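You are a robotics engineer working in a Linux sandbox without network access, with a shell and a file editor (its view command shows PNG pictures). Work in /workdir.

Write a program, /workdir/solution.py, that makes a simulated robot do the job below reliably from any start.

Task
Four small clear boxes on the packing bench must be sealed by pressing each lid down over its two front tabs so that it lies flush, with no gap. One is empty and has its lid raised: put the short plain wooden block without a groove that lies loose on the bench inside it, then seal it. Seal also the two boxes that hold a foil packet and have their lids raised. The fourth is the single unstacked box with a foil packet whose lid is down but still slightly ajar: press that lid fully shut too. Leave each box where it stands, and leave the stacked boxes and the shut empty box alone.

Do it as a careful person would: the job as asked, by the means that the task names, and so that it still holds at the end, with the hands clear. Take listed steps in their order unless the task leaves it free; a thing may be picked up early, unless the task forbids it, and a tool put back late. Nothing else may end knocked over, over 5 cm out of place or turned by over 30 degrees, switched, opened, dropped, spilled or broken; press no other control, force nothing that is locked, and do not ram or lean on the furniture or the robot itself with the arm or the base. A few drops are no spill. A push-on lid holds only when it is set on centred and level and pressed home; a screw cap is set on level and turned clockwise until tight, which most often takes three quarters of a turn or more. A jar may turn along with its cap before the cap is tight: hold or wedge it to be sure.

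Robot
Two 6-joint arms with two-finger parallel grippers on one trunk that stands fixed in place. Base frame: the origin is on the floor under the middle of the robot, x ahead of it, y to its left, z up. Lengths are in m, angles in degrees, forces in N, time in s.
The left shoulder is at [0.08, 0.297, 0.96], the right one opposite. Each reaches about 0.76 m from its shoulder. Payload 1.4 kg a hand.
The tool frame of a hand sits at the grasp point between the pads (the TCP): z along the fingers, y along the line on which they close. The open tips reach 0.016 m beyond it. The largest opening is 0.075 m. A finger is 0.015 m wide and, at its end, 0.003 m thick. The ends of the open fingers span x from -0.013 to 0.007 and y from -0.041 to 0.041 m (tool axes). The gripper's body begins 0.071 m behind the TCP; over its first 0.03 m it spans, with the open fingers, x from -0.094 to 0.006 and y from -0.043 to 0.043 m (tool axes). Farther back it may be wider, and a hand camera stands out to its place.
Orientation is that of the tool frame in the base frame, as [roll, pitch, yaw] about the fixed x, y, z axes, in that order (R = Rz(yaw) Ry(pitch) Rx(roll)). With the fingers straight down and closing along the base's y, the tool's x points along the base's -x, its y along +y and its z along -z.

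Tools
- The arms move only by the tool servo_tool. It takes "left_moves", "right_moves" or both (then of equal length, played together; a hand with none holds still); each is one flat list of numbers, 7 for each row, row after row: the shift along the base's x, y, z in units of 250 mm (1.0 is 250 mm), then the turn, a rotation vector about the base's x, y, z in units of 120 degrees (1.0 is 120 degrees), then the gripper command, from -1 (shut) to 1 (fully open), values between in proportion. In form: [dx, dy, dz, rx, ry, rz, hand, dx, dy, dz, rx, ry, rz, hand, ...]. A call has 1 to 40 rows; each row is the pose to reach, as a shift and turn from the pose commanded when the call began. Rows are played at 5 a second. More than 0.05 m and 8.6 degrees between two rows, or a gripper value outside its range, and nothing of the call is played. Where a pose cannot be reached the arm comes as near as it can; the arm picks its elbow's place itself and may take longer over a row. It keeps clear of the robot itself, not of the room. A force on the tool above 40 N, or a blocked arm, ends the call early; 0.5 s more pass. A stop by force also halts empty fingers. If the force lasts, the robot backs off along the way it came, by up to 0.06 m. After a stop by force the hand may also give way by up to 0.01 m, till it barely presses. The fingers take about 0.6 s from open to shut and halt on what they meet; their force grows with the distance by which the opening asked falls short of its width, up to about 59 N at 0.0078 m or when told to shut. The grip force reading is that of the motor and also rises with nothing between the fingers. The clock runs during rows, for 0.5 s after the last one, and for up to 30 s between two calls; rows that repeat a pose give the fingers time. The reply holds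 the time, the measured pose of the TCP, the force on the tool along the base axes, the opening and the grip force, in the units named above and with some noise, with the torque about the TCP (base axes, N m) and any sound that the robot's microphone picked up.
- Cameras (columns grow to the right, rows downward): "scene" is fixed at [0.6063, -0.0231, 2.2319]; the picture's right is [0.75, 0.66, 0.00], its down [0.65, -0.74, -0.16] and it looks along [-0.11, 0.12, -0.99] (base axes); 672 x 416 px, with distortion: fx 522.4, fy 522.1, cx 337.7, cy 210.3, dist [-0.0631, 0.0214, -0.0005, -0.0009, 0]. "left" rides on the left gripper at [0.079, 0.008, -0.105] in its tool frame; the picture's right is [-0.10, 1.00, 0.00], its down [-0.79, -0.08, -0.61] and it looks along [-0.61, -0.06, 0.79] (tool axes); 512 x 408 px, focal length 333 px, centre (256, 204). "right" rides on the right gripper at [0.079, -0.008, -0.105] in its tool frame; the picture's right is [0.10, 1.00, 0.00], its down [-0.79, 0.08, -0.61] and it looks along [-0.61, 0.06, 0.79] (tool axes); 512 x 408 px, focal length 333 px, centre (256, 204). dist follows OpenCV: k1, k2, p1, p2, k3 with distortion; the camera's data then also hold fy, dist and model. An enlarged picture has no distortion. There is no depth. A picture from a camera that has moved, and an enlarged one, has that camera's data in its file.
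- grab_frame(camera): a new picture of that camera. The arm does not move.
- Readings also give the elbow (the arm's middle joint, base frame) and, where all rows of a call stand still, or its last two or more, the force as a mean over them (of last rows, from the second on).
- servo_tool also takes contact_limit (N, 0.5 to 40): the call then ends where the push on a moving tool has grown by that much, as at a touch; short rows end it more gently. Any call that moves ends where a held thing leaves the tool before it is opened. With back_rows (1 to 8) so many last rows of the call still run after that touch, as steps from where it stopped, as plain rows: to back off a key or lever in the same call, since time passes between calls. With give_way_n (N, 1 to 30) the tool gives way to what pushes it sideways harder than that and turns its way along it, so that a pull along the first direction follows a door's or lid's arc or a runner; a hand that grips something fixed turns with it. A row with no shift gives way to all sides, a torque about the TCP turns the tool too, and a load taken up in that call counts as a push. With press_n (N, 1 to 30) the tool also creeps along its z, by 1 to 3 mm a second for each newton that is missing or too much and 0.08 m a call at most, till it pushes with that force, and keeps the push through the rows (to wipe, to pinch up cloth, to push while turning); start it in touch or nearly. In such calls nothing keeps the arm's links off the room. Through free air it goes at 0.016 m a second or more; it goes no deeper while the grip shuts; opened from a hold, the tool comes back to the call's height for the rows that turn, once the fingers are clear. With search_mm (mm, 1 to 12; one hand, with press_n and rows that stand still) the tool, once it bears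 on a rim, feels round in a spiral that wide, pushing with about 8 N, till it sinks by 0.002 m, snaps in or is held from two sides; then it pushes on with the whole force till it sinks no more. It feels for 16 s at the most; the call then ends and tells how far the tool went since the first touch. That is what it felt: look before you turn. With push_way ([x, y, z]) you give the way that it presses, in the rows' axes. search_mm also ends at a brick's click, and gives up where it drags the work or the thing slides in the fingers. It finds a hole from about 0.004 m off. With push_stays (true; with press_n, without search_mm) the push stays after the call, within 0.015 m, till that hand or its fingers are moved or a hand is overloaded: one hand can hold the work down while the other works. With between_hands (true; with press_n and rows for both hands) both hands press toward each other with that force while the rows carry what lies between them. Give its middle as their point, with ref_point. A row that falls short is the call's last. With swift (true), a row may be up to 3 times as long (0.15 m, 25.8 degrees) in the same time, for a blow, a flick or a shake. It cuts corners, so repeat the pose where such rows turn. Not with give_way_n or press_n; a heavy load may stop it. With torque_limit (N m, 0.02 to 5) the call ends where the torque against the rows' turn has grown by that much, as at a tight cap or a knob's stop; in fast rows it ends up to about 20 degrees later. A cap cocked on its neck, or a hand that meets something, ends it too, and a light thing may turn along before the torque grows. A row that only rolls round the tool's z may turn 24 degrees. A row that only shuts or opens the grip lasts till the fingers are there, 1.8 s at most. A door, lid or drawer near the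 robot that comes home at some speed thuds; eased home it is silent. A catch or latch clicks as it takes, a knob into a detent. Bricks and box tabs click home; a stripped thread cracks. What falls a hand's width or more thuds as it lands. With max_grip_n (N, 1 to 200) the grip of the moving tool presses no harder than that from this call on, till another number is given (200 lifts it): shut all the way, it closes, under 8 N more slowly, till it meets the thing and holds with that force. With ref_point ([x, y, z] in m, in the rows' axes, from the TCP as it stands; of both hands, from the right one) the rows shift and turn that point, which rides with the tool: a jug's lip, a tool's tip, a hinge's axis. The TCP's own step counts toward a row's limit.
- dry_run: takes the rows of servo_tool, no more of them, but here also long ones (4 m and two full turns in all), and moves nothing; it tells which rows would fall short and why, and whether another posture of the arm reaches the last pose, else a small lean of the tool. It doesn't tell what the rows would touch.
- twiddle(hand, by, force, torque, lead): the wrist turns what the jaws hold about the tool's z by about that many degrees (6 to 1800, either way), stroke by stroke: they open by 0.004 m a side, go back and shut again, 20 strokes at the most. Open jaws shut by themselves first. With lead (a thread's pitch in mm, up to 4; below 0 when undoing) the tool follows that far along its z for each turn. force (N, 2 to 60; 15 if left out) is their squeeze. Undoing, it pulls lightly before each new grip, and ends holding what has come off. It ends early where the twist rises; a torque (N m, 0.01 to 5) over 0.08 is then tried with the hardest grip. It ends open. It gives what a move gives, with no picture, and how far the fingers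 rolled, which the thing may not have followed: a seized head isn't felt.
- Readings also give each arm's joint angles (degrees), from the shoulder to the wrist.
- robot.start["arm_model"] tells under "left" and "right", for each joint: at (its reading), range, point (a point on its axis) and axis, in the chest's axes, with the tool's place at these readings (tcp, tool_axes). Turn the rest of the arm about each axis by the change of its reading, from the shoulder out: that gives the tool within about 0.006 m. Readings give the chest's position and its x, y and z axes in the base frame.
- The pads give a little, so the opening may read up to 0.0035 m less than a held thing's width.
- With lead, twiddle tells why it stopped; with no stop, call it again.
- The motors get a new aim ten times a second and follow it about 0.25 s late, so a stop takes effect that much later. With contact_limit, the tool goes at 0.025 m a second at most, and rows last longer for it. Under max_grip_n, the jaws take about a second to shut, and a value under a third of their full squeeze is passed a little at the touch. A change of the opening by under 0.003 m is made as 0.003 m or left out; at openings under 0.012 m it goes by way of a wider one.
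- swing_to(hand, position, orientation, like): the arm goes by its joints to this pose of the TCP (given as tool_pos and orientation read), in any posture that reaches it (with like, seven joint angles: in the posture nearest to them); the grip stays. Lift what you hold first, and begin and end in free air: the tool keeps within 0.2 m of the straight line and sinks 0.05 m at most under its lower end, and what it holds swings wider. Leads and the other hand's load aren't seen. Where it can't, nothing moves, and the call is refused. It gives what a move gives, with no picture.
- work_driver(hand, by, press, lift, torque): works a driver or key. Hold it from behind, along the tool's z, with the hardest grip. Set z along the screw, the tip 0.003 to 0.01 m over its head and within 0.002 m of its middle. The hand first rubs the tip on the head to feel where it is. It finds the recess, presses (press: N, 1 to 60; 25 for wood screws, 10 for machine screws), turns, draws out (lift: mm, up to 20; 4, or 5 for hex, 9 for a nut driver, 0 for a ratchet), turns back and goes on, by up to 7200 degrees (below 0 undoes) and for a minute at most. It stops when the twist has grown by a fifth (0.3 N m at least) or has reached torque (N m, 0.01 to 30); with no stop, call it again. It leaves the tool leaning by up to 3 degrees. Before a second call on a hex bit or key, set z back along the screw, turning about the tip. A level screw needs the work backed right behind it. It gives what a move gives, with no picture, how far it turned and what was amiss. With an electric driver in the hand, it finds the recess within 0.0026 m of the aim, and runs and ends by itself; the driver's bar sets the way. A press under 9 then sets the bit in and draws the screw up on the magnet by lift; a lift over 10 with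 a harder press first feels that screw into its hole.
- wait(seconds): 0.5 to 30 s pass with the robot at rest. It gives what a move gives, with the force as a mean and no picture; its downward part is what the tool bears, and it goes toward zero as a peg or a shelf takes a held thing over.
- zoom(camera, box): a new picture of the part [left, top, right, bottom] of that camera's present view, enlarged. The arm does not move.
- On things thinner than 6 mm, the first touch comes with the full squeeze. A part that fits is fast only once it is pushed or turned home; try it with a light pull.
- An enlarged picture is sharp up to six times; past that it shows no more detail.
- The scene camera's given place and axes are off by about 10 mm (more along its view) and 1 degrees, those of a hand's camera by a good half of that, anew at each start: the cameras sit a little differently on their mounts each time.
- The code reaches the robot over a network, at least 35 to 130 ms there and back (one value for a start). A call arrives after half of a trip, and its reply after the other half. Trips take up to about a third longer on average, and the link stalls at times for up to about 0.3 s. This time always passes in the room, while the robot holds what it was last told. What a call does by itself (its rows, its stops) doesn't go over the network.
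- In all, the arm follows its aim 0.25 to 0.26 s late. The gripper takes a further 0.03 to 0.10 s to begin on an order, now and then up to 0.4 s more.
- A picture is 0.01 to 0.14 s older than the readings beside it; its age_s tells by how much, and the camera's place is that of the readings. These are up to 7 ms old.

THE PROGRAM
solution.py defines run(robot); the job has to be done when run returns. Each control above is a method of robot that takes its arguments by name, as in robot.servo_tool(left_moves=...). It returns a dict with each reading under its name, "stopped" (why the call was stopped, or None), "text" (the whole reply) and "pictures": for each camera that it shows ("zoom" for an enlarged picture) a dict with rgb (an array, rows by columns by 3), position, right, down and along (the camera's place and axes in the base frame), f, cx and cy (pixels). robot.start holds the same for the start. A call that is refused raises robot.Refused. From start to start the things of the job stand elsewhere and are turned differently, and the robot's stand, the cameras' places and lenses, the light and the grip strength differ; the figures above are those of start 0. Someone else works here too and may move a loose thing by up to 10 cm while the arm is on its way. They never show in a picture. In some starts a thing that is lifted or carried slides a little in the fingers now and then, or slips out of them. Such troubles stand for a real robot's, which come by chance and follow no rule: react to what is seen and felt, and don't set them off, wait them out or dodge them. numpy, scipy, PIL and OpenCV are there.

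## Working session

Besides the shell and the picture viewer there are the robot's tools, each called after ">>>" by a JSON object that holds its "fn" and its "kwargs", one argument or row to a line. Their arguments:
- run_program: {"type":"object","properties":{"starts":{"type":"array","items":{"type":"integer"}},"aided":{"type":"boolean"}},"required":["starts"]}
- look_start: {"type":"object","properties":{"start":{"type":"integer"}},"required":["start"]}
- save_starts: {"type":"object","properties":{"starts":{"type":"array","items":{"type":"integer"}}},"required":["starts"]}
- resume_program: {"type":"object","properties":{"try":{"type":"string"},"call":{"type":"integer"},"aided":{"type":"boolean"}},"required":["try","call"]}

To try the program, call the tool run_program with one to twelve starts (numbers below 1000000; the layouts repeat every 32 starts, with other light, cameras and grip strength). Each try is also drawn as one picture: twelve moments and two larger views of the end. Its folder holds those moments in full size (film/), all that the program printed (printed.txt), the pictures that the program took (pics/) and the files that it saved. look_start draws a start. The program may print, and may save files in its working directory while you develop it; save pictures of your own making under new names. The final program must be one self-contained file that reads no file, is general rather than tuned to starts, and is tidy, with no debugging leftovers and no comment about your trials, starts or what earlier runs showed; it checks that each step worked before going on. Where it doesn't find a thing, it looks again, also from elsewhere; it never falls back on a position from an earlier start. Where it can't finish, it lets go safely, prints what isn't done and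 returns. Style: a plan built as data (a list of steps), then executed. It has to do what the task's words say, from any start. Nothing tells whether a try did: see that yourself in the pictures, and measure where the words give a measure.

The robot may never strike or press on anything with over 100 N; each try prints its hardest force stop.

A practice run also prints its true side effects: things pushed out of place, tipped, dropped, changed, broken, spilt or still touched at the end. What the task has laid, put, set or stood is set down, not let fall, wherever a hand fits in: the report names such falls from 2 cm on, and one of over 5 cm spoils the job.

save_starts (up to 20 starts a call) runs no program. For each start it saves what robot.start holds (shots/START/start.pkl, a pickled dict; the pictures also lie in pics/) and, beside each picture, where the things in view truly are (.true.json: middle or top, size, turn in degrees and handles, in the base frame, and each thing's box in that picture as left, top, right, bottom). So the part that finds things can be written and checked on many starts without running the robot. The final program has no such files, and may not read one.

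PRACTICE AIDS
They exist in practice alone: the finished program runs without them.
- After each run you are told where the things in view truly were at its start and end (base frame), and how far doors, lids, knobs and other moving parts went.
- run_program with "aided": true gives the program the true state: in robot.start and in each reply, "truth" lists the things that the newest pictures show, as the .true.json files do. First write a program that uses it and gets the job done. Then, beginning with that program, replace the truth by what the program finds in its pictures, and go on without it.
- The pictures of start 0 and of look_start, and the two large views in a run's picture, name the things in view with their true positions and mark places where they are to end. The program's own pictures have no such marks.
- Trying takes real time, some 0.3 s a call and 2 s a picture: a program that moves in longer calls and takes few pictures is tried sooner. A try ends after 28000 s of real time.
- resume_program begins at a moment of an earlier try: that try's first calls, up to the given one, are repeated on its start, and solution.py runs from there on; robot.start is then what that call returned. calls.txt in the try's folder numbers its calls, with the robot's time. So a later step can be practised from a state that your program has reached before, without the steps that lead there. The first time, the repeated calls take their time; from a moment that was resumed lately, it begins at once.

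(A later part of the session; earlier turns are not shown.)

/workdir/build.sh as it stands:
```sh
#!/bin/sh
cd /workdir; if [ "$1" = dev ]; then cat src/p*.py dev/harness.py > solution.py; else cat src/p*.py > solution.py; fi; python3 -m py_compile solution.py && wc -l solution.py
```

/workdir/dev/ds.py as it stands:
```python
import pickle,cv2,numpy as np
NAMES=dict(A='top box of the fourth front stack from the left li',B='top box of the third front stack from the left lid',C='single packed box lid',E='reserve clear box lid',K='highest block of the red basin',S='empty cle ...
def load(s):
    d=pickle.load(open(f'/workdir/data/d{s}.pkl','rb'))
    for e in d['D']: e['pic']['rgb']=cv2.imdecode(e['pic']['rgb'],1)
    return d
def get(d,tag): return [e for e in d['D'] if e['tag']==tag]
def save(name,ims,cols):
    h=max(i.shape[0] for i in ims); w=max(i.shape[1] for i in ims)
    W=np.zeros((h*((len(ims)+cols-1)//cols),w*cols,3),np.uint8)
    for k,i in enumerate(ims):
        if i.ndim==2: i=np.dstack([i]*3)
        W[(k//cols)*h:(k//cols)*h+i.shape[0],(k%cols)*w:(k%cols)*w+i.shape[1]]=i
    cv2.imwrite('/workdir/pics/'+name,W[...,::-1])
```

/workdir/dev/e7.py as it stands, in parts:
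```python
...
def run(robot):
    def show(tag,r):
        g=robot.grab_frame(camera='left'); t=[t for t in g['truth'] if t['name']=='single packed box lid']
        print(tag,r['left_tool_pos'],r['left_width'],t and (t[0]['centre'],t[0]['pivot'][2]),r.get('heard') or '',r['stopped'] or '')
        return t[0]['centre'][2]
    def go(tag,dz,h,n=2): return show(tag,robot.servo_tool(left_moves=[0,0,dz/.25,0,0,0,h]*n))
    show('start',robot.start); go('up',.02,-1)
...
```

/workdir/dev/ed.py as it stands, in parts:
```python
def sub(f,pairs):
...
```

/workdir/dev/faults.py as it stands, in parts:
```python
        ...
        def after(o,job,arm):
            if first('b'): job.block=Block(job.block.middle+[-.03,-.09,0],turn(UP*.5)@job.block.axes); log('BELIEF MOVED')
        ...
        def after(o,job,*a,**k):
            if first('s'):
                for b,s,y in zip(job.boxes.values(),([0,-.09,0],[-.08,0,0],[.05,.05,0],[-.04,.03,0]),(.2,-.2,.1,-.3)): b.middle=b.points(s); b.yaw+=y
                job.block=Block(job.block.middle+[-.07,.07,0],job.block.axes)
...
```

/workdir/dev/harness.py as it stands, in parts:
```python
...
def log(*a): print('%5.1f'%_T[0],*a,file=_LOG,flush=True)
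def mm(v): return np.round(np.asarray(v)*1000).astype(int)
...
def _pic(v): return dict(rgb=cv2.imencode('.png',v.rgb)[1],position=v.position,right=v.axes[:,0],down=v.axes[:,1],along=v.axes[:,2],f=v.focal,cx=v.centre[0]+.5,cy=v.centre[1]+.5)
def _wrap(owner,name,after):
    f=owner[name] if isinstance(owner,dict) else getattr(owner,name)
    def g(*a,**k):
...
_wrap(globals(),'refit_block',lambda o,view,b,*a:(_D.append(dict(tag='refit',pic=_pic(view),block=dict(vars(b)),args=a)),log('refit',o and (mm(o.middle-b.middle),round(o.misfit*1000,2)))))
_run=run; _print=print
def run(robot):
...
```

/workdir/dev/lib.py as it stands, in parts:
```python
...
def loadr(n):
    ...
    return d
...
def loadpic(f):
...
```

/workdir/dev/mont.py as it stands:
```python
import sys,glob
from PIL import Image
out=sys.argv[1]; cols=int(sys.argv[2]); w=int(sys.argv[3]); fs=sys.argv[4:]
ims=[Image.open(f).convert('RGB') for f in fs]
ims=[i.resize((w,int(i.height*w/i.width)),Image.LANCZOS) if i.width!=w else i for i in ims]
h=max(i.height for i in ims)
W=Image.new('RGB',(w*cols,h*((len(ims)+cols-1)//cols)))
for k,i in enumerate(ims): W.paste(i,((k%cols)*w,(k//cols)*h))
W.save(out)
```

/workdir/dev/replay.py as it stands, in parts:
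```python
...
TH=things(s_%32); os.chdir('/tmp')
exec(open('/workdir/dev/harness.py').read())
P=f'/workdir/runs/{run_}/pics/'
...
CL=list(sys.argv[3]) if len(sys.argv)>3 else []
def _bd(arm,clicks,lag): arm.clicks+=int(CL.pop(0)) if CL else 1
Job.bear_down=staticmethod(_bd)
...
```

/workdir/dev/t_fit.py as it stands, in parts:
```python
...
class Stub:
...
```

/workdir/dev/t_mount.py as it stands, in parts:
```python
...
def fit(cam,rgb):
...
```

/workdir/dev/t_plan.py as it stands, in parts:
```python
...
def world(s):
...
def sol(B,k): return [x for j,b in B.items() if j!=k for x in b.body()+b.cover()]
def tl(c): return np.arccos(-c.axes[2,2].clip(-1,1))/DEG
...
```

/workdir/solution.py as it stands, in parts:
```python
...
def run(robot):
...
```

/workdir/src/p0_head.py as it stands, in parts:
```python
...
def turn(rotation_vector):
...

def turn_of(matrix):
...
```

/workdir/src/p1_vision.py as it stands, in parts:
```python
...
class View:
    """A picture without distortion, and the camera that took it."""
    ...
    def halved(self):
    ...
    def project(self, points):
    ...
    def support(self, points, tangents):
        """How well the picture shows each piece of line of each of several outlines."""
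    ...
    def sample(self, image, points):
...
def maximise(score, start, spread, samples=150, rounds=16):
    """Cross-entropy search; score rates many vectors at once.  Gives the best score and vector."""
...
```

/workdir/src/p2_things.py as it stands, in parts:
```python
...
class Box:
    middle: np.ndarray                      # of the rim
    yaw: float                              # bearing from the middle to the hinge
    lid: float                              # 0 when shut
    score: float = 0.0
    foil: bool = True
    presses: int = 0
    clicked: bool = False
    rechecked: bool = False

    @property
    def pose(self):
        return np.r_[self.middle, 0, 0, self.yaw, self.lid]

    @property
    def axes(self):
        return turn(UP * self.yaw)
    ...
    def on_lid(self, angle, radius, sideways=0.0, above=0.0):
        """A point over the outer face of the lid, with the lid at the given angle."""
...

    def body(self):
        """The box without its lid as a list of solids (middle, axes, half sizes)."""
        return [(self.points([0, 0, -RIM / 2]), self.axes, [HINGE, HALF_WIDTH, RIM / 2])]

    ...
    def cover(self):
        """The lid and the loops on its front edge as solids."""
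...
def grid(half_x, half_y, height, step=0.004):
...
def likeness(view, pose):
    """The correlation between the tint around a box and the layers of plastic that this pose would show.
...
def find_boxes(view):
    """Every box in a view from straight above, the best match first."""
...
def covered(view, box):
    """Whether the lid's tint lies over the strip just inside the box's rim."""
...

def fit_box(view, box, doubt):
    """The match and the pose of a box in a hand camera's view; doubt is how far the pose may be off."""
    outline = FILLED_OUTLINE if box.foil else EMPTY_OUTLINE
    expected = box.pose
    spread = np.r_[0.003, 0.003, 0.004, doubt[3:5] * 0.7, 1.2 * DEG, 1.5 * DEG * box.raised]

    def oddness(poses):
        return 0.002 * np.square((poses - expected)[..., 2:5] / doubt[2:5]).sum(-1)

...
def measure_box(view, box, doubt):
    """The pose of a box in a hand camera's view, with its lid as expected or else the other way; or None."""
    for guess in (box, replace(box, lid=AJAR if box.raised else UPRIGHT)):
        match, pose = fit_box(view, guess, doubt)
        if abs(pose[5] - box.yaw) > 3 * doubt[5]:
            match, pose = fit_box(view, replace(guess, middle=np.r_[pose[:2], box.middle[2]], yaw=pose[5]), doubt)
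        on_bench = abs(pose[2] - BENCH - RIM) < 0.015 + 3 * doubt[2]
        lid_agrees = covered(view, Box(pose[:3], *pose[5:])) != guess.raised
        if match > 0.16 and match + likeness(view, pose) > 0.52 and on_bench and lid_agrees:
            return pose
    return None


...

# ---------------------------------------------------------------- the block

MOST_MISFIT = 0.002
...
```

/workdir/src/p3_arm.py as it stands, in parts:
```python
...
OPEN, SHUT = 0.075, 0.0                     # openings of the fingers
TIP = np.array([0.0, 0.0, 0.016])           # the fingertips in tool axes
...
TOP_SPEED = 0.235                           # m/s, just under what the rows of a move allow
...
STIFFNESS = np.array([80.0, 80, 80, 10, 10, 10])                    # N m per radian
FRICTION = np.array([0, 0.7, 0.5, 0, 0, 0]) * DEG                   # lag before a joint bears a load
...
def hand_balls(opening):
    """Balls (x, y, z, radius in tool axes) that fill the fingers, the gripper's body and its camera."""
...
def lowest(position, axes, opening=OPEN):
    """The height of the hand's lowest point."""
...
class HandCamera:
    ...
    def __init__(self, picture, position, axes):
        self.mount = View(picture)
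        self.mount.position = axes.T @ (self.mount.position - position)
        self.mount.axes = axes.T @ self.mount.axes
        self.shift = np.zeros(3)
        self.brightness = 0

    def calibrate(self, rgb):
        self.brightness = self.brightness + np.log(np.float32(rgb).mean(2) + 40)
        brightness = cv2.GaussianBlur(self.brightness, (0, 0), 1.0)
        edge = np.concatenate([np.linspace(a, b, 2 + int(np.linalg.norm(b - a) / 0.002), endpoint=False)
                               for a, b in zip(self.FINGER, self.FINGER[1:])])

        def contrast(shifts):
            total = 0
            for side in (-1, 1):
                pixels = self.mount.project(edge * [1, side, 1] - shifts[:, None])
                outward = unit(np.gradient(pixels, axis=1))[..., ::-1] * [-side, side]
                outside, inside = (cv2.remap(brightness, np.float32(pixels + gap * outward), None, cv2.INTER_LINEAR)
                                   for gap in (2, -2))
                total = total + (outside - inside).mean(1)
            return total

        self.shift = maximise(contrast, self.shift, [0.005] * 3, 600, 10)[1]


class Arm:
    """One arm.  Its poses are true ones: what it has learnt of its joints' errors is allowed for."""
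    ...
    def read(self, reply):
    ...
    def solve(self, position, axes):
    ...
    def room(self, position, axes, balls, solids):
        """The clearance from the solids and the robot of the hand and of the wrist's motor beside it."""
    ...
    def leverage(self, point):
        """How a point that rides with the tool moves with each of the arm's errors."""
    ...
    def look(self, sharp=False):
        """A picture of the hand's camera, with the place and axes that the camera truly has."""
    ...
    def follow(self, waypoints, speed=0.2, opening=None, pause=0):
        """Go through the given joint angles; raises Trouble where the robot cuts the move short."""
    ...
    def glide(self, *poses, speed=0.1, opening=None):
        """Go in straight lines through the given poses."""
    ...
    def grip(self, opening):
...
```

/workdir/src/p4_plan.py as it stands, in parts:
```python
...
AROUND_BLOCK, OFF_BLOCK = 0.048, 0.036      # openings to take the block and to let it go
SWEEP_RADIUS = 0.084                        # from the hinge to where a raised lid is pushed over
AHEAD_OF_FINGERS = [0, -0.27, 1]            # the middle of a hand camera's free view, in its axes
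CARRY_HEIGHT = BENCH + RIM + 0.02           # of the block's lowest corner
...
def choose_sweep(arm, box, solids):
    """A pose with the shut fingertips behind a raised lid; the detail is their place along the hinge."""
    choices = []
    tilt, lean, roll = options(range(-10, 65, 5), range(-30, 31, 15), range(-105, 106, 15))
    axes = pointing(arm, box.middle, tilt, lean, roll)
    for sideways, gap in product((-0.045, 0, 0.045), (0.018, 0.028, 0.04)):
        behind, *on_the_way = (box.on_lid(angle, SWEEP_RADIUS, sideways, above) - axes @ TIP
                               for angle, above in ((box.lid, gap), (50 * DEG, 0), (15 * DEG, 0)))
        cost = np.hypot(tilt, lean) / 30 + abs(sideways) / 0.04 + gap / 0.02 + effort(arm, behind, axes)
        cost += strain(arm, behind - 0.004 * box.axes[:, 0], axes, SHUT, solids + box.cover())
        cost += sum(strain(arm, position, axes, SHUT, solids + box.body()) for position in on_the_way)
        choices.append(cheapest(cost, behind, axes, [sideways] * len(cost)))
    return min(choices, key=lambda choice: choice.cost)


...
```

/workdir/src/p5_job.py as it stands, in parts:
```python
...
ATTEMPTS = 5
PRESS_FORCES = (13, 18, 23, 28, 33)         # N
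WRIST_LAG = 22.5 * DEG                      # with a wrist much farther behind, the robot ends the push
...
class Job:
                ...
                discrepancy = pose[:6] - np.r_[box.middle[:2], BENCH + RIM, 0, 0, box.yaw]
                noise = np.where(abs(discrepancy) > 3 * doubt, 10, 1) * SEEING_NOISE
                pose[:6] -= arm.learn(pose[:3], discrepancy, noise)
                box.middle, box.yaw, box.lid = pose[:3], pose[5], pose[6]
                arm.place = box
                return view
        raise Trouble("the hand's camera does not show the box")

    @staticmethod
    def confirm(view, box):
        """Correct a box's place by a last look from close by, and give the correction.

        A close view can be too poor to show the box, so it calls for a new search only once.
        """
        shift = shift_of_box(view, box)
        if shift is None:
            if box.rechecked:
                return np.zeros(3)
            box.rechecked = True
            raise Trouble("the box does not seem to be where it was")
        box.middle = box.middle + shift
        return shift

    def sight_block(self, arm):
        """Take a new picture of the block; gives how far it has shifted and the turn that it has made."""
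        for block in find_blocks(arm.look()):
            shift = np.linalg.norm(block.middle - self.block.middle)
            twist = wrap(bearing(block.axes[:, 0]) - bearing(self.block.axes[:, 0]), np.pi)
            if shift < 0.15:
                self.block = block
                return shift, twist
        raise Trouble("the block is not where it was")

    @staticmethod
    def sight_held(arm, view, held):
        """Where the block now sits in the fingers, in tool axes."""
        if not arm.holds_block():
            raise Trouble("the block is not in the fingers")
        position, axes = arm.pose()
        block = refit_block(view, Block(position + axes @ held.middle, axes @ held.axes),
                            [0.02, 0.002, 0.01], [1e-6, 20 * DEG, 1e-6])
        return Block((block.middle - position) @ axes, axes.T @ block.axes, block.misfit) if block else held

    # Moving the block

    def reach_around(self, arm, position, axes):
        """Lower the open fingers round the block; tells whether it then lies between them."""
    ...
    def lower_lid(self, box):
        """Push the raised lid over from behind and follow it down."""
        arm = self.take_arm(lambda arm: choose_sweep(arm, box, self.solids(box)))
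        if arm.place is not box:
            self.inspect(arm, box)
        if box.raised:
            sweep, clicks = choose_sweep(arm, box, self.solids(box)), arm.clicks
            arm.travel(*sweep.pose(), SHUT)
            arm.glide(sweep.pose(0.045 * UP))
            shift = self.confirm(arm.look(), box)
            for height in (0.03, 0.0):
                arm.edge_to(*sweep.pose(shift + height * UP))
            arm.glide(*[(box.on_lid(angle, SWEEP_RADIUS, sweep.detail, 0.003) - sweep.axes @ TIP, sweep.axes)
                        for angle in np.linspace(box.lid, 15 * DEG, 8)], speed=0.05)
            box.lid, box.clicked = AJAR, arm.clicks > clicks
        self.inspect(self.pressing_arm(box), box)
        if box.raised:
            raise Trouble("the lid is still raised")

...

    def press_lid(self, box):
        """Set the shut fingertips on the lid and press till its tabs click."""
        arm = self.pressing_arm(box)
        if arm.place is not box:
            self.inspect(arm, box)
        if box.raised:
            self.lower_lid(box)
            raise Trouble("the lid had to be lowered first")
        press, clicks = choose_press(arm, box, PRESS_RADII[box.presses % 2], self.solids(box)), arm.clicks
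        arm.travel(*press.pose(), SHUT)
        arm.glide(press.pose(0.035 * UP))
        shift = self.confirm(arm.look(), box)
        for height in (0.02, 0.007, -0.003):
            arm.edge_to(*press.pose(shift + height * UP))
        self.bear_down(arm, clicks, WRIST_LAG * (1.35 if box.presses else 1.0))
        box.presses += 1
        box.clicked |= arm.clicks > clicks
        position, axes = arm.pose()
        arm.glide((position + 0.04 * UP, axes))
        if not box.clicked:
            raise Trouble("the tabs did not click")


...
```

>>> {"fn": "resume_program", "kwargs": {
  "try": "031_start500028",
  "call": 115,
  "aided": true
}}

```text
start 500028: the program ran to its end; ended at 221 s after 21 calls; force stops 0; side effects: none; picture: runs/038_start500028/film.png
truly, at the start (base frame, m): highest block of the red basin middle [0.201, -0.072, 0.771], turned -83.0 degrees; reserve clear box top [0.359, -0.197, 0.763], turned -89.0 degrees; reserve clear box lid middle [0.413, -0.196, 0.841], turned to 85.0 degrees (shut 0.0, open 175.0); top box of the fourth front stack from the left li middle [0.393, 0.243, 0.841], turned to 80.0 degrees (shut 0.0, open 175.0); top box of the third front stack from the left lid middle [0.376, 0.023, 0.841], turned to 80.0 degrees (shut 0.0, open 175.0); single packed box lid middle [0.767, 0.065, 0.801], turned to 3.8 degrees (shut 0.0, open 175.0); reserve clear box middle [0.357, -0.197, 0.773], turned -89.0 degrees; boxed foil packet middle [0.347, 0.243, 0.775], turned -89.0 degrees; top box of the fourth front stack from the left middle [0.341, 0.243, 0.773], turned -89.0 degrees; boxed foil packet middle [0.324, 0.022, 0.775], turned -89.0 degrees; top box of the third front stack from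 the left middle [0.324, 0.022, 0.773], turned -89.0 degrees; square foil scrap middle [0.458, -0.168, 0.763], its own corners [[0.47, -0.15, 0.76], [0.438, -0.159, 0.76], [0.446, -0.186, 0.764], [0.478, -0.177, 0.765]], 100% lying open; loose foil packet middle [0.484, -0.102, 0.771], turned 0.0 degrees; half-round grooved block middle [0.572, -0.265, 0.9], turned 158.0 degrees; long foil scrap middle [0.424, 0.329, 0.761], its own corners [[0.41, 0.355, 0.76], [0.415, 0.3, 0.76], [0.438, 0.302, 0.76], [0.433, 0.357, 0.76]], 100% lying open; grooved block middle [0.585, -0.236, 0.869], turned -1.0 degrees
truly, at the end (base frame, m): highest block of the red basin middle [0.359, -0.2, 0.775], turned -92.0 degrees; reserve clear box top [0.359, -0.197, 0.763], turned -89.0 degrees; reserve clear box lid middle [0.358, -0.197, 0.794], turned to -0.0 degrees (shut 0.0, open 175.0); top box of the fourth front stack from the left li middle [0.342, 0.243, 0.794], turned to -0.0 degrees (shut 0.0, open 175.0); top box of the third front stack from the left lid middle [0.325, 0.022, 0.794], turned to -0.0 degrees (shut 0.0, open 175.0); single packed box lid middle [0.769, 0.076, 0.797], turned to -0.0 degrees (shut 0.0, open 175.0); single box's foil packet middle [0.778, 0.074, 0.779], turned -95.0 degrees; single packed box middle [0.768, 0.076, 0.777], turned -94.0 degrees; leaf print mat middle [0.718, 0.094, 0.762], its own corners [[0.658, 0.19, 0.762], [0.638, 0.016, 0.762], [0.774, 0.0, 0.762], [0.796, 0.172, 0.762]], 100% lying open; blue flowered mat middle [0.54, 0.028, 0.762], its own corners [[0.45, 0.106, 0.762], [0.444, -0.039, 0.762], [0.628, -0.048, 0.762], [0.634, 0.097, 0.762]], 100% lying open; stacked clear box lid middle [0.949, 0.145, 0.829], turned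 to -0.0 degrees (shut 0.0, open 175.0); stacked clear box lid middle [0.949, -0.015, 0.829], turned to -0.0 degrees (shut 0.0, open 175.0); stacked clear box middle [0.948, 0.145, 0.809], turned -90.0 degrees; stacked clear box lid middle [0.949, 0.145, 0.794], turned to -0.0 degrees (shut 0.0, open 175.0); boxed foil packet middle [0.944, -0.014, 0.775], turned -89.0 degrees; stacked clear box lid middle [0.948, -0.014, 0.794], turned to -0.0 degrees (shut 0.0, open 175.0)
truly, parts that move: reserve clear box lid turns from 0 (shut) to 175 (open) degrees: 85 at the start, -0 to 85 on the way, -0 at the end; top box of the fourth front stack from the left li turns from 0 (shut) to 175 (open) degrees: 80 at the start, -0 to 80 on the way, -0 at the end; top box of the third front stack from the left lid turns from 0 (shut) to 175 (open) degrees: 80 at the start, -0 to 80 on the way, -0 at the end; single packed box lid turns from 0 (shut) to 175 (open) degrees: 3.8 at the start, -0 to 3.8 on the way, -0 at the end; stacked clear box lid turns from 0 (shut) to 175 (open) degrees: -0 at the start, -0 to -0 on the way, -0 at the end; stacked clear box lid turns from 0 (shut) to 175 (open) degrees: -0 at the start, -0 to -0 on the way, -0 at the end; stacked clear box lid turns from 0 (shut) to 175 (open) degrees: -0 at the start, -0 to -0 on the way, -0 at the end; stacked clear box lid turns from 0 (shut) to 175 (open) degrees: -0 at the start, -0 to -0 on the way, -0 at the end
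start [0.7548, 0.0631, 0.8402] 0.0 ([0.775, 0.07, 0.797], 0.79) click 
up [0.7512, 0.0632, 0.8422] 0.0 ([0.771, 0.071, 0.798], 0.791)  
up [0.7452, 0.0652, 0.857] 0.0 ([0.763, 0.073, 0.81], 0.797)  
down [0.7478, 0.0638, 0.8448] 0.0 ([0.768, 0.071, 0.801], 0.792)  
open [0.7514, 0.0623, 0.8516] 0.026 ([0.763, 0.069, 0.799], 0.792)  
shut [0.7486, 0.0618, 0.8482] 0.0 ([0.769, 0.069, 0.804], 0.794)  
up [0.7433, 0.0636, 0.8536] 0.0 ([0.761, 0.071, 0.807], 0.795)  
down [0.7453, 0.0627, 0.8427] 0.0 ([0.766, 0.069, 0.8], 0.791)  
open [0.7484, 0.0612, 0.8555] 0.026 ([0.761, 0.066, 0.804], 0.797)  
shut [0.747, 0.0615, 0.8547] 0.0 ([0.769, 0.076, 0.797], 0.79)  
up [0.7423, 0.0633, 0.8573] 0.0 ([0.769, 0.076, 0.797], 0.79)
```

```bash
cd /workdir && ./build.sh; cat > dev/t_cling.py <<'E'
exec(open('/workdir/dev/lib.py').read())
def share(before, after, box, mode):
    points = box.points(grid(0.035, 0.06, LID_TOP, 0.002) - [0.02, 0, 0])
    first, second = (cv2.GaussianBlur(np.exp(view.colour), (0, 0), 3) for view in (before, after))
    pixels = np.float32(np.linspace(after.project(points), before.project(points), 11))
    seen, now = before.sample(first, points), cv2.remap(second, pixels, None, cv2.INTER_LINEAR)
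    ok = (seen.max(-1) > .45) & (now.max(-1) > .45).all(0)
    if mode: 
        first, second = (cv2.GaussianBlur(view.tint, (0, 0), 3) for view in (before, after))
        seen, now = before.sample(first, points), cv2.remap(second, pixels, None, cv2.INTER_LINEAR)
    e = abs(now - seen)[:, ok].reshape(11,-1).mean(1)
    return int(e.argmin()), np.round(e[[0,5,10]]/e.min(),1), round(ok.mean(),2)
for run in ('037','038'):
    V=[View(loadpic(f)) for f in sorted(glob.glob(f'/workdir/runs/{run}_start500028/pics/*_left.png'))][-(12 if run=='037' else 11):]
    a=V[0]; R=Rotation.from_euler('xyz',[-127.4,-6.1,-91.1],degrees=True).as_matrix(); tip=np.array([0.7548,0.0631,0.8402])+R@TIP
    box=Box(tip+[.021,0,-.008],-3*DEG,0)
    for v in V[1:]: print(run,np.round((v.position-a.position)*1000),share(a,v,box,0),share(a,v,box,1))
E
python dev/t_cling.py; sed -n '212,263p' runs/031_start500064/calls.txt | grep -v zoom | sed 's/servo_tool/S/; s/grab_frame/G/' | tr '\n' ';'; cd runs/031_start500064/pics;  python /workdir/dev/mont.py /tmp/a.png 4 400 230_left.png 234_left.png 255_left.png 258_left.png 262_left.png 282_left.png 285_left.png 290_left.png
```

```text
1403 solution.py
037 [-1. -0.  2.] (9, array([1.4, 1.1, 1. ], dtype=float32), np.float64(0.68)) (10, array([1.4, 1.1, 1. ], dtype=float32), np.float64(0.68))
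037 [-4.  1.  6.] (10, array([2.2, 1.6, 1. ], dtype=float32), np.float64(0.67)) (10, array([1.9, 1.4, 1. ], dtype=float32), np.float64(0.67))
037 [-6.  1.  8.] (10, array([1.6, 1.3, 1. ], dtype=float32), np.float64(0.67)) (10, array([1.3, 1.2, 1. ], dtype=float32), np.float64(0.67))
037 [-6.  1.  8.] (10, array([1.5, 1.3, 1. ], dtype=float32), np.float64(0.67)) (10, array([1.3, 1.2, 1. ], dtype=float32), np.float64(0.67))
037 [-5.  0. 12.] (0, array([1., 1., 1.], dtype=float32), np.float64(0.62)) (0, array([1. , 1. , 1.1], dtype=float32), np.float64(0.62))
037 [-5.  0. 12.] (0, array([1., 1., 1.], dtype=float32), np.float64(0.62)) (0, array([1. , 1. , 1.1], dtype=float32), np.float64(0.62))
037 [-5.  0. 12.] (2, array([1., 1., 1.], dtype=float32), np.float64(0.62)) (0, array([1. , 1. , 1.1], dtype=float32), np.float64(0.62))
037 [-6. -1. 23.] (0, array([1. , 1.2, 1.1], dtype=float32), np.float64(0.63)) (0, array([1. , 1.2, 1.1], dtype=float32), np.float64(0.63))
037 [-6. -1. 23.] (0, array([1. , 1.2, 1.1], dtype=float32), np.float64(0.63)) (0, array([1. , 1.2, 1.1], dtype=float32), np.float64(0.63))
037 [-6. -1. 29.] (0, array([1. , 1.1, 1.1], dtype=float32), np.float64(0.63)) (0, array([1. , 1.1, 1.1], dtype=float32), np.float64(0.63))
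037 [-7. -0. 32.] (0, array([1. , 1.1, 1.1], dtype=float32), np.float64(0.64)) (0, array([1. , 1.1, 1.2], dtype=float32), np.float64(0.64))
038 [-2. -0.  3.] (10, array([1.6, 1.2, 1. ], dtype=float32), np.float64(0.68)) (10, array([1.6, 1.2, 1. ], dtype=float32), np.float64(0.68))
038 [-6.  1. 21.] (10, array([1.1, 1.1, 1. ], dtype=float32), np.float64(0.68)) (4, array([1.1, 1. , 1.2], dtype=float32), np.float64(0.68))
038 [-5.  0.  7.] (10, array([2.6, 1.9, 1. ], dtype=float32), np.float64(0.68)) (10, array([2.2, 1.6, 1. ], dtype=float32), np.float64(0.68))
038 [-3. -1. 13.] (9, array([1.2, 1.1, 1. ], dtype=float32), np.float64(0.63)) (0, array([1. , 1.1, 1. ], dtype=float32), np.float64(0.63))
038 [-5. -2. 10.] (10, array([1.4, 1.2, 1. ], dtype=float32), np.float64(0.67)) (10, array([1.3, 1.2, 1. ], dtype=float32), np.float64(0.67))
038 [-8. -1. 18.] (10, array([1.4, 1.3, 1. ], dtype=float32), np.float64(0.67)) (10, array([1.2, 1.1, 1. ], dtype=float32), np.float64(0.67))
038 [-7. -1.  6.] (9, array([2. , 1.2, 1. ], dtype=float32), np.float64(0.66)) (8, array([1.5, 1. , 1. ], dtype=float32), np.float64(0.66))
038 [-6. -1. 17.] (10, array([1. , 1.1, 1. ], dtype=float32), np.float64(0.63)) (0, array([1. , 1.1, 1. ], dtype=float32), np.float64(0.63))
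038 [-7. -1. 17.] (10, array([1. , 1.1, 1. ], dtype=float32), np.float64(0.66)) (0, array([1. , 1.2, 1.2], dtype=float32), np.float64(0.66))
038 [-10.   0.  21.] (10, array([1.2, 1.1, 1. ], dtype=float32), np.float64(0.67)) (0, array([1. , 1. , 1.2], dtype=float32), np.float64(0.67))
220 380.7 s S;221 380.8 s G;223 384.8 s S;224 384.9 s G;226 388.1 s S;227 390.0 s S;228 390.1 s G;229 391.7 s S;230 392.7 s S;231 393.9 s S;232 396.4 s S;233 399.7 s S;234 400.9 s S;235 402.8 s S;236 408.6 s S;246 417.5 s S;247 417.5 s G;249 421.7 s S;250 421.7 s G;252 425.2 s S;253 427.4 s S;254 427.5 s G;255 429.1 s S;256 430.1 s S;257 431.4 s S;258 434.3 s S;259 437.4 s S;260 441.4 s S;261 442.6 s S;262 444.6 s S;263 450.4 s S;
```

View /tmp/a.png

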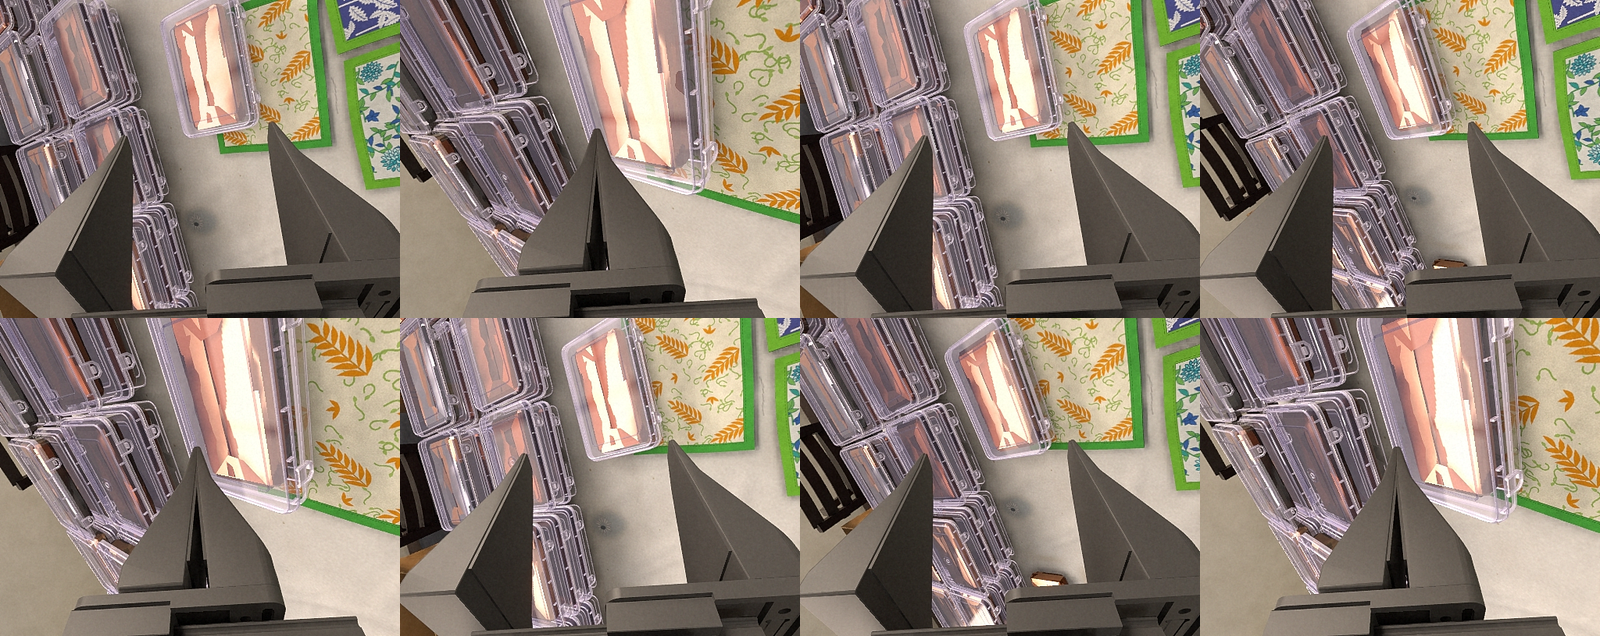

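```bash
cd /workdir && cat > dev/t_cling.py <<'E'
exec(open('/workdir/dev/lib.py').read())
from t_fit import Stub
def gap(view, box, tip):
    view = view.halved()
    outline = FILLED_OUTLINE if box.foil else EMPTY_OUTLINE
    _, green, blue = np.moveaxis(view.colour, -1, 0)
    unhidden = (green > -1.0) & (green - blue < 0.24)
    def match(poses):
        points, tangents = outline.at(poses)
        return view.support(points, tangents).mean(1) / (view.sample(unhidden, points).mean(1) + 0.05)
    out=[]
    lift=tip[2]-box.middle[2]-LID_TOP
    for seed in (box.pose, box.pose+np.r_[0,0,lift,0,0,0,0], box.pose+np.r_[0,0,.7*lift,(lift/.07*box.axes[:,1])[:2],0,0]):
        s,p=maximise(match, seed, [0.005, 0.005, 0.003, 2*DEG, 2*DEG, DEG, 0], 400, 14)
        R=turn(p[3:6]*[1,1,0]); out.append((round(float(s),2),round(1000*float((tip-p[:3])@R[:,2]-LID_TOP))))
    return out
r=Stub(0); r.start=pickle.load(open('/workdir/shots/500028/start.pkl','rb')); arm=Arm(r,'left'); M=arm.camera.mount
def view(f):
    v=View(loadpic(f)); R=turn(turn_of(v.axes@M.axes.T)); tip=v.position-R@M.position+R@TIP; v.position=v.position+R@[-.001,.005,0]; return v,tip
for run in ('037','038'):
    V=[view(f) for f in sorted(glob.glob(f'/workdir/runs/{run}_start500028/pics/*_left.png'))][-(12 if run=='037' else 11):]
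    box=Box(V[0][1]+[.021,0,-.008],-3*DEG,0)
    for v,tip in V: print(run,np.round((tip-V[0][1])*1000),gap(v,box,tip))
E
python dev/t_cling.py; for f in runs/02[0-4]*/log.txt; do echo -n "${f:5:15} "; awk '/push|STOP s/{n++} /done: press home/{printf "%d ",n; n=0}' $f; echo -n "| "; done
```

```text
037 [0. 0. 0.] [(0.22, 2), (0.22, 2), (0.22, 2)]
037 [-2. -0.  1.] [(0.21, 5), (0.21, 5), (0.21, 5)]
037 [-7.  2.  3.] [(0.21, 5), (0.21, 2), (0.21, 6)]
037 [-9.  2.  5.] [(0.23, 16), (0.23, 16), (0.18, 2)]
037 [-9.  2.  5.] [(0.23, 16), (0.23, 16), (0.23, 16)]
037 [-8.  1.  8.] [(0.2, 16), (0.2, 13), (0.19, 11)]
037 [-8.  1.  8.] [(0.2, 16), (0.21, 17), (0.19, 5)]
037 [-8.  1.  8.] [(0.2, 16), (0.2, 16), (0.18, 4)]
037 [-7. -2. 21.] [(0.2, 13), (0.12, 2), (0.15, -8)]
037 [-8. -2. 20.] [(0.17, 15), (0.12, 4), (0.14, -7)]
037 [-8. -1. 27.] [(0.27, 29), (0.19, 8), (0.17, 0)]
037 [-10.   0.  28.] [(0.28, 31), (0.2, 9), (0.18, -1)]
038 [0. 0. 0.] [(0.22, 2), (0.22, 2), (0.22, 2)]
038 [-4. -0.  2.] [(0.21, 6), (0.21, 5), (0.21, 5)]
038 [-10.   2.  16.] [(0.19, 21), (0.11, -1), (0.16, 0)]
038 [-7.  1.  4.] [(0.23, 2), (0.22, 2), (0.22, 2)]
038 [-3. -1. 12.] [(0.25, 15), (0.18, 1), (0.22, 19)]
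038 [-6. -1.  8.] [(0.27, 2), (0.27, 2), (0.27, 2)]
038 [-12.   0.  13.] [(0.24, 2), (0.24, 2), (0.19, 6)]
038 [-10.  -1.   3.] [(0.26, 1), (0.26, 1), (0.26, 1)]
038 [-6. -2. 15.] [(0.19, 16), (0.14, 6), (0.15, 6)]
038 [-8. -2. 15.] [(0.22, 30), (0.18, -3), (0.16, 2)]
038 [-13.   0.  17.] [(0.23, 24), (0.18, 5), (0.17, 1)]
020_start150/lo 1 1 1 1 | 020_start40/log 1 1 2 1 | 020_start49/log 1 2 1 3 | 020_start56/log 2 1 1 2 | 020_start60/log 2 1 1 1 | 020_start89/log 2 1 1 2 | 021_start1281/l 1 1 1 1 | 021_start12813/ 1 1 1 1 | 021_start2562/l 1 1 1 1 | 021_start320020 1 2 1 1 | 021_start64015/ 2 1 2 1 | 021_start7687/l 1 1 1 1 | 022_start36/log 1 1 1 2 | 022_start37/log 1 1 2 1 | 022_start42/log 1 1 2 1 | 022_start43/log 1 1 1 | 022_start55/log 1 1 1 1 | 022_start78/log 1 2 1 1 | 023_start38/log 1 2 1 | 023_start43/log 1 1 1 1 | 023_start48/log 1 1 1 1 | 023_start50/log 1 1 2 1 | 024_start36/log 1 1 1 2 | 024_start38/log 1 1 2 1 | 024_start42/log 1 1 2 1 | 024_start50/log 1 1 2 1 | 
```

```bash
cd /workdir && cat > /tmp/m2.py <<'E'
exec(open('/workdir/dev/t_mount.py').read().split('def one')[0])
for d,side in (('025_start128029','left'),('017_start63','left'),('030_start500064','right'),('031_start500064','right')):
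    d='/workdir/runs/'+d; F=sorted(glob.glob(d+'/pics/*.png')); cam=Arm(Stub(0),side).camera; v=View(loadpic(d+f'/pics/000_{side}.png')); cam.mount.focal=v.focal; o=''
    for f,g in zip(F,F[1:]):
        if side in f and '/000_' not in f and ('zoom' in g and loadpic(g)['position'][2]<1.6 or '031' in d and f[-13:-10] in('019','021')):
            rgb=loadpic(f)['rgb']; s,x=fit(cam,rgb); cam.calibrate(rgb); o+=' %.2f(%d,%d,%d)'%(s,*np.round(x*1000))
    print(o,'acc',np.round(cam.shift*1000))
R=[]
for f in sorted(glob.glob('/workdir/data/r0*_*.pkl')):
    n=f.split('/r')[-1][:-4]
    if n<'017' or n in('022_43','023_43'): continue
    for e in loadr(n)['D']:
        if e['tag'].startswith('look') and e['x'][6]<RAISED:
            v=View(e['pic']); x=e['x']; c=v.sample(v.colour,Box(x[:3],*x[5:]).points(grid(.04,.065,-.006)))
            R.append((round(float(np.mean(c[:,0]-c[:,2]>.15)),2),bool(e['box']['foil']),n))
print(sorted(R)[:8]); print(sorted(r for r in R if r[1])[:4])
E
python /tmp/m2.py
```

```text
 0.58(-9,4,10) 0.88(-3,2,-2) 0.99(-3,2,0) 0.83(-3,2,0) 0.61(-3,2,1) 0.31(8,6,-9) 0.89(-3,2,1) 0.90(-3,2,0) acc [-3.  2.  0.]
 0.46(11,0,-16) 0.45(3,-4,-4) 1.00(7,-1,-11) 0.64(7,-2,-11) 0.58(8,-2,-11) 0.17(11,-1,34) 0.99(7,-2,-11) acc [  7.  -2. -10.]
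 0.23(-1,-7,-11) 0.54(-1,-4,7) 0.75(1,-4,4) 0.75(2,-4,3) 0.34(13,-11,-15) 0.34(41,-25,-45) 0.76(1,-4,3) 0.86(1,-4,3) 0.88(1,-4,3) acc [ 1. -4.  4.]
 0.87(1,-4,4) 0.48(17,1,-23) 0.53(15,1,-18) 0.86(1,-4,4) 0.90(1,-4,3) 0.70(1,-4,3) 0.64(2,-4,2) 0.74(2,-4,3) 0.63(2,-4,2) 0.73(2,-4,3) 0.64(1,-4,3) 0.75(1,-4,3) 0.91(1,-4,4) 0.88(1,-4,3) acc [ 1. -4.  3.]
[(0.0, False, '023_38'), (0.0, False, '023_38'), (0.0, False, '023_38'), (0.03, False, '021_1281'), (0.05, False, '017_62'), (0.1, False, '021_2562'), (0.1, True, '024_36'), (0.11, True, '022_37')]
[(0.1, True, '024_36'), (0.11, True, '022_37'), (0.11, True, '024_42'), (0.11, True, '024_50')]
```

```bash
cd /workdir && cat > /tmp/m2.py <<'E'
exec(open('/workdir/dev/lib.py').read())
R=[]
def f_(v,x):
    c=v.sample(v.colour,Box(x[:3],*x[5:]).points(grid(.04,.065,-.006))); w=c[:,0]-c[:,2]
    return [round(float(a),2) for a in (np.ptp(np.percentile(w,[5,95])),np.mean(w>.08),np.mean(np.maximum(c[:,0]-c[:,1],c[:,1]-c[:,2])>.1))]
for f in sorted(glob.glob('/workdir/data/r0*_*.pkl')):
    n=f.split('/r')[-1][:-4]
    if n<'017' or n in('022_43','023_43'): continue
    for e in loadr(n)['D']:
        if e['tag'].startswith('look') and e['x'][6]<RAISED:
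            R.append((*f_(View(e['pic']),e['x']),bool(e['box']['foil']),n))
for i in range(3): print(sorted(R,key=lambda r:r[i])[:7])
S=[]
for f in sorted(glob.glob('/workdir/data/mos/*.pkl'))[::3]:
    v=View(pickle.load(open(f,'rb')))
    S+=[f_(v,b.pose) for b in find_boxes(v) if b.score>.7 and not b.raised and not b.foil]
print(np.max(S,0))
E
python /tmp/m2.py 2>&1 | grep -v -i 'warn\|c /='
```

```text
[(0.06, 0.0, 0.0, False, '023_38'), (0.08, 0.0, 0.0, False, '023_38'), (0.08, 0.0, 0.0, False, '023_38'), (0.25, 0.24, 0.04, False, '017_62'), (0.27, 0.2, 0.0, False, '021_1281'), (0.3, 0.26, 0.13, False, '021_320020'), (0.31, 0.24, 0.03, False, '021_2562')]
[(0.08, 0.0, 0.0, False, '023_38'), (0.08, 0.0, 0.0, False, '023_38'), (0.06, 0.0, 0.0, False, '023_38'), (0.42, 0.13, 0.41, True, '024_36'), (0.46, 0.17, 0.41, True, '024_42'), (0.27, 0.2, 0.0, False, '021_1281'), (0.44, 0.21, 0.19, False, '022_37')]
[(0.27, 0.2, 0.0, False, '021_1281'), (0.08, 0.0, 0.0, False, '023_38'), (0.08, 0.0, 0.0, False, '023_38'), (0.06, 0.0, 0.0, False, '023_38'), (0.31, 0.24, 0.03, False, '021_2562'), (0.25, 0.24, 0.04, False, '017_62'), (0.37, 0.23, 0.09, False, '020_89')]
[0.07 0.02 0.03]
```

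```bash
cd /workdir && cat > /tmp/e.py <<'E'
exec(open('dev/ed.py').read())
sub('src/p2_things.py',[
('''    def body(self):
''','''    def behind_lid(self, angle, sideways, gap):
        """A place for fingertips that reach down behind the lid's front edge, with the lid at the given angle."""
        return self.on_lid(angle, 2 * HINGE, sideways) + self.axes @ turn([0, min(angle, 90 * DEG), 0]) @ [0.02, 0, gap]

    def body(self):
'''),
('''def fit_box(view''','''def filled(view, box):
    """Whether anything of another colour than the bench lies in a box."""
    red, _, blue = view.sample(view.colour, box.points(grid(0.04, 0.065, -0.006))).T
    return np.ptp(np.percentile(red - blue, [5, 95])) > 0.14


def fit_box(view'''),
('''        lid_agrees = covered(view, Box(pose[:3], *pose[5:])) != guess.raised
        if match > 0.16 and match + likeness(view, pose) > 0.52 and on_bench and lid_agrees:
''','''        found = Box(pose[:3], *pose[5:])
        agrees = not covered(view, found) if guess.raised else covered(view, found) and filled(view, found)
        if match > 0.16 and match + likeness(view, pose) > 0.52 and on_bench and agrees:
'''),
('''# ---------------------------------------------------------------- the block
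''','''def stayed(before, after, box):
    """Whether a box has kept its place, and not come along with the hand, between two views from close by."""
    points = box.points(grid(0.035, 0.06, LID_TOP, 0.002) - [0.02, 0, 0])
    first, second = (cv2.GaussianBlur(np.exp(view.colour), (0, 0), 3) for view in (before, after))
    samples = np.array([before.sample(first, points), after.sample(second, points), before.sample(second, points)])
    seen, in_place, carried = samples[:, samples.max(2).min(0) > 0.45]
    return abs(in_place - seen).sum() <= 0.9 * abs(carried - seen).sum()


# ---------------------------------------------------------------- the block
''')])
sub('src/p3_arm.py',[
('''        self.shift = np.zeros(3)
        self.brightness = 0

    def calibrate(self, rgb):
        self.brightness = self.brightness + np.log(np.float32(rgb).mean(2) + 40)
        brightness = cv2.GaussianBlur(self.brightness, (0, 0), 1.0)
''','''        self.contrast, self.shift = 0.0, np.zeros(3)

    def calibrate(self, rgb):
        """Go by this picture if both fingers stand out in it better than in any before."""
        brightness = cv2.GaussianBlur(np.log(np.float32(rgb).mean(2) + 40), (0, 0), 1.0)
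'''),
('''total + (outside - inside).mean(1)''','''total + np.clip(outside - inside, -0.1, 0.5).mean(1)'''),
('''        self.shift = maximise(contrast, self.shift, [0.005] * 3, 600, 10)[1]
''','''        fit = maximise(contrast, np.zeros(3), [0.006] * 3, 800, 12)
        if fit[0] > self.contrast:
            self.contrast, self.shift = fit
''')])
sub('src/p4_plan.py',[
('''SWEEP_RADIUS = 0.084                        # from the hinge to where a raised lid is pushed over
''',''),
('''box.on_lid(angle, SWEEP_RADIUS, sideways, above) - axes @ TIP''','''box.behind_lid(angle, sideways, above) - axes @ TIP''')])
sub('src/p5_job.py',[
('''box.on_lid(angle, SWEEP_RADIUS, sweep.detail, 0.003)''','''box.behind_lid(angle, sweep.detail, 0.003)'''),
(('''    @staticmethod
    def bear_down''','''    def press_lid'''),'''    @staticmethod
    def bear_down(arm, box, clicks):
        """Wind up the joints' springs for short pushes straight down, ever harder till something clicks."""
        touch = arm.tip()
        give = -arm.leverage(touch)[2, :6] / STIFFNESS      # radians for each newton
        rest = arm.joints + FRICTION * np.sign(give)
        most = WRIST_LAG * (1.35 if box.presses else 1.0) / abs(give).max()
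        forces = [force for force in PRESS_FORCES if force > box.withstood] or PRESS_FORCES
        try:
            for force in np.unique(np.minimum(forces, most)):
                back, aside, _ = (arm.tip() - touch) @ box.axes
                if arm.clicks == clicks and -0.01 < back < 0.025 and abs(aside) < 0.025:
                    box.withstood = force
                    arm.follow([rest + share * force * give for share in (0.5, 0.8, 1, 1, 1, 0)], TOP_SPEED)
        except Trouble as trouble:
            print(trouble)

    @staticmethod
    def come_off(arm, box):
        """Lift the fingertips a little way off a lid; if the box clings to them, shake it off low down."""
        position, axes = arm.pose()
        for _ in range(ATTEMPTS):
            before = arm.look()
            arm.glide((position + 0.04 * UP, axes))
            if stayed(before, arm.look(), box):
                return
            arm.glide((position + 0.012 * UP, axes))
            arm.grip(0.026)
            arm.grip(SHUT)

'''),
('''        self.bear_down(arm, clicks, WRIST_LAG * (1.35 if box.presses else 1.0))
''','''        self.bear_down(arm, box, clicks)
'''),
('''        position, axes = arm.pose()
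        arm.glide((position + 0.04 * UP, axes))
        if not box.clicked:''','''        self.come_off(arm, box)
        if not box.clicked:''')])
sub('src/p2_things.py',[('''    presses: int = 0
''','''    presses: int = 0
    withstood: float = 0.0                  # the force of the last push on its lid
''')])
sub('dev/harness.py',[('''_run=run; _print=print''','''def _st(o,before,after,box):
    points = box.points(grid(0.035, 0.06, LID_TOP, 0.002) - [0.02, 0, 0])
    first, second = (cv2.GaussianBlur(np.exp(view.colour), (0, 0), 3) for view in (before, after))
    S = np.array([before.sample(first, points), after.sample(second, points), before.sample(second, points)]); a,b,c=S[:, S.max(2).min(0) > 0.45]
    log('stayed',o,'%.2f'%(abs(b-a).sum()/abs(c-a).sum()),mm(after.position-before.position)); _D.append(dict(tag='stay',pic=_pic(after),pic0=_pic(before),box=dict(vars(box))))
_wrap(globals(),'stayed',_st)
_run=run; _print=print''')])
sub('dev/replay.py',[('def _bd(arm,clicks,lag)','def _bd(arm,box,clicks)')])
E
python /tmp/e.py && cat > dev/t_sweep.py <<'E'
import sys; sys.path.insert(0,'/workdir/dev')
from t_plan import *
for s in range(32):
    r=Stub(s); arms=[Arm(r,k) for k in ('left','right')]; B,K=world(s); o=''
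    for k in 'EBA':
        C=[(a,choose_sweep(a,B[k],sol(B,k))) for a in arms]; a,c=min(C,key=lambda x:x[1].cost); b=B[k]
        P=np.array([c.position]+[b.behind_lid(an,c.detail,.003)-c.axes@TIP for an in np.linspace(b.lid,15*DEG,8)]); R=np.array([c.axes]*9)
        g=a.room(P,R,hand_balls(SHUT),sol(B,k)+b.body()).min(); own=a.room(c.position,c.axes,hand_balls(SHUT),b.cover())
        if c.cost>4.5 or g<.03: o+=' |%s %s c%.0f/%.0f t%.0f roll%.0f g%.0f own%.0f low%.0f'%(k,a.side[0],c.cost,max(x[1].cost for x in C),tl(c),a.solve(c.position,c.axes)[5]/DEG,1000*g,1000*own,1000*(lowest(P,R,SHUT).min()-BENCH))
        if k=='E': b.lid=0
    if o: print(s,o)
E
python dev/t_sweep.py
```

```text
0  |E l c5/15 t56 roll55 g23 own16 low55
1  |E l c3/14 t30 roll79 g25 own18 low58
2  |E l c7/8 t52 roll40 g10 own7 low55
4  |E l c4/4 t50 roll52 g20 own17 low56
8  |E l c7/7 t52 roll40 g10 own7 low55
9  |A r c5/7 t56 roll56 g26 own12 low55
10  |E l c4/5 t52 roll70 g14 own15 low56
15  |E l c8/10 t60 roll43 g10 own7 low35
18  |E r c6/10 t47 roll81 g14 own9 low56
20  |E l c3/15 t30 roll95 g10 own16 low58
26  |E l c4/5 t52 roll55 g28 own19 low55
30  |E l c5/12 t60 roll39 g5 own19 low50
31  |A l c3/4 t33 roll78 g30 own14 low57
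```

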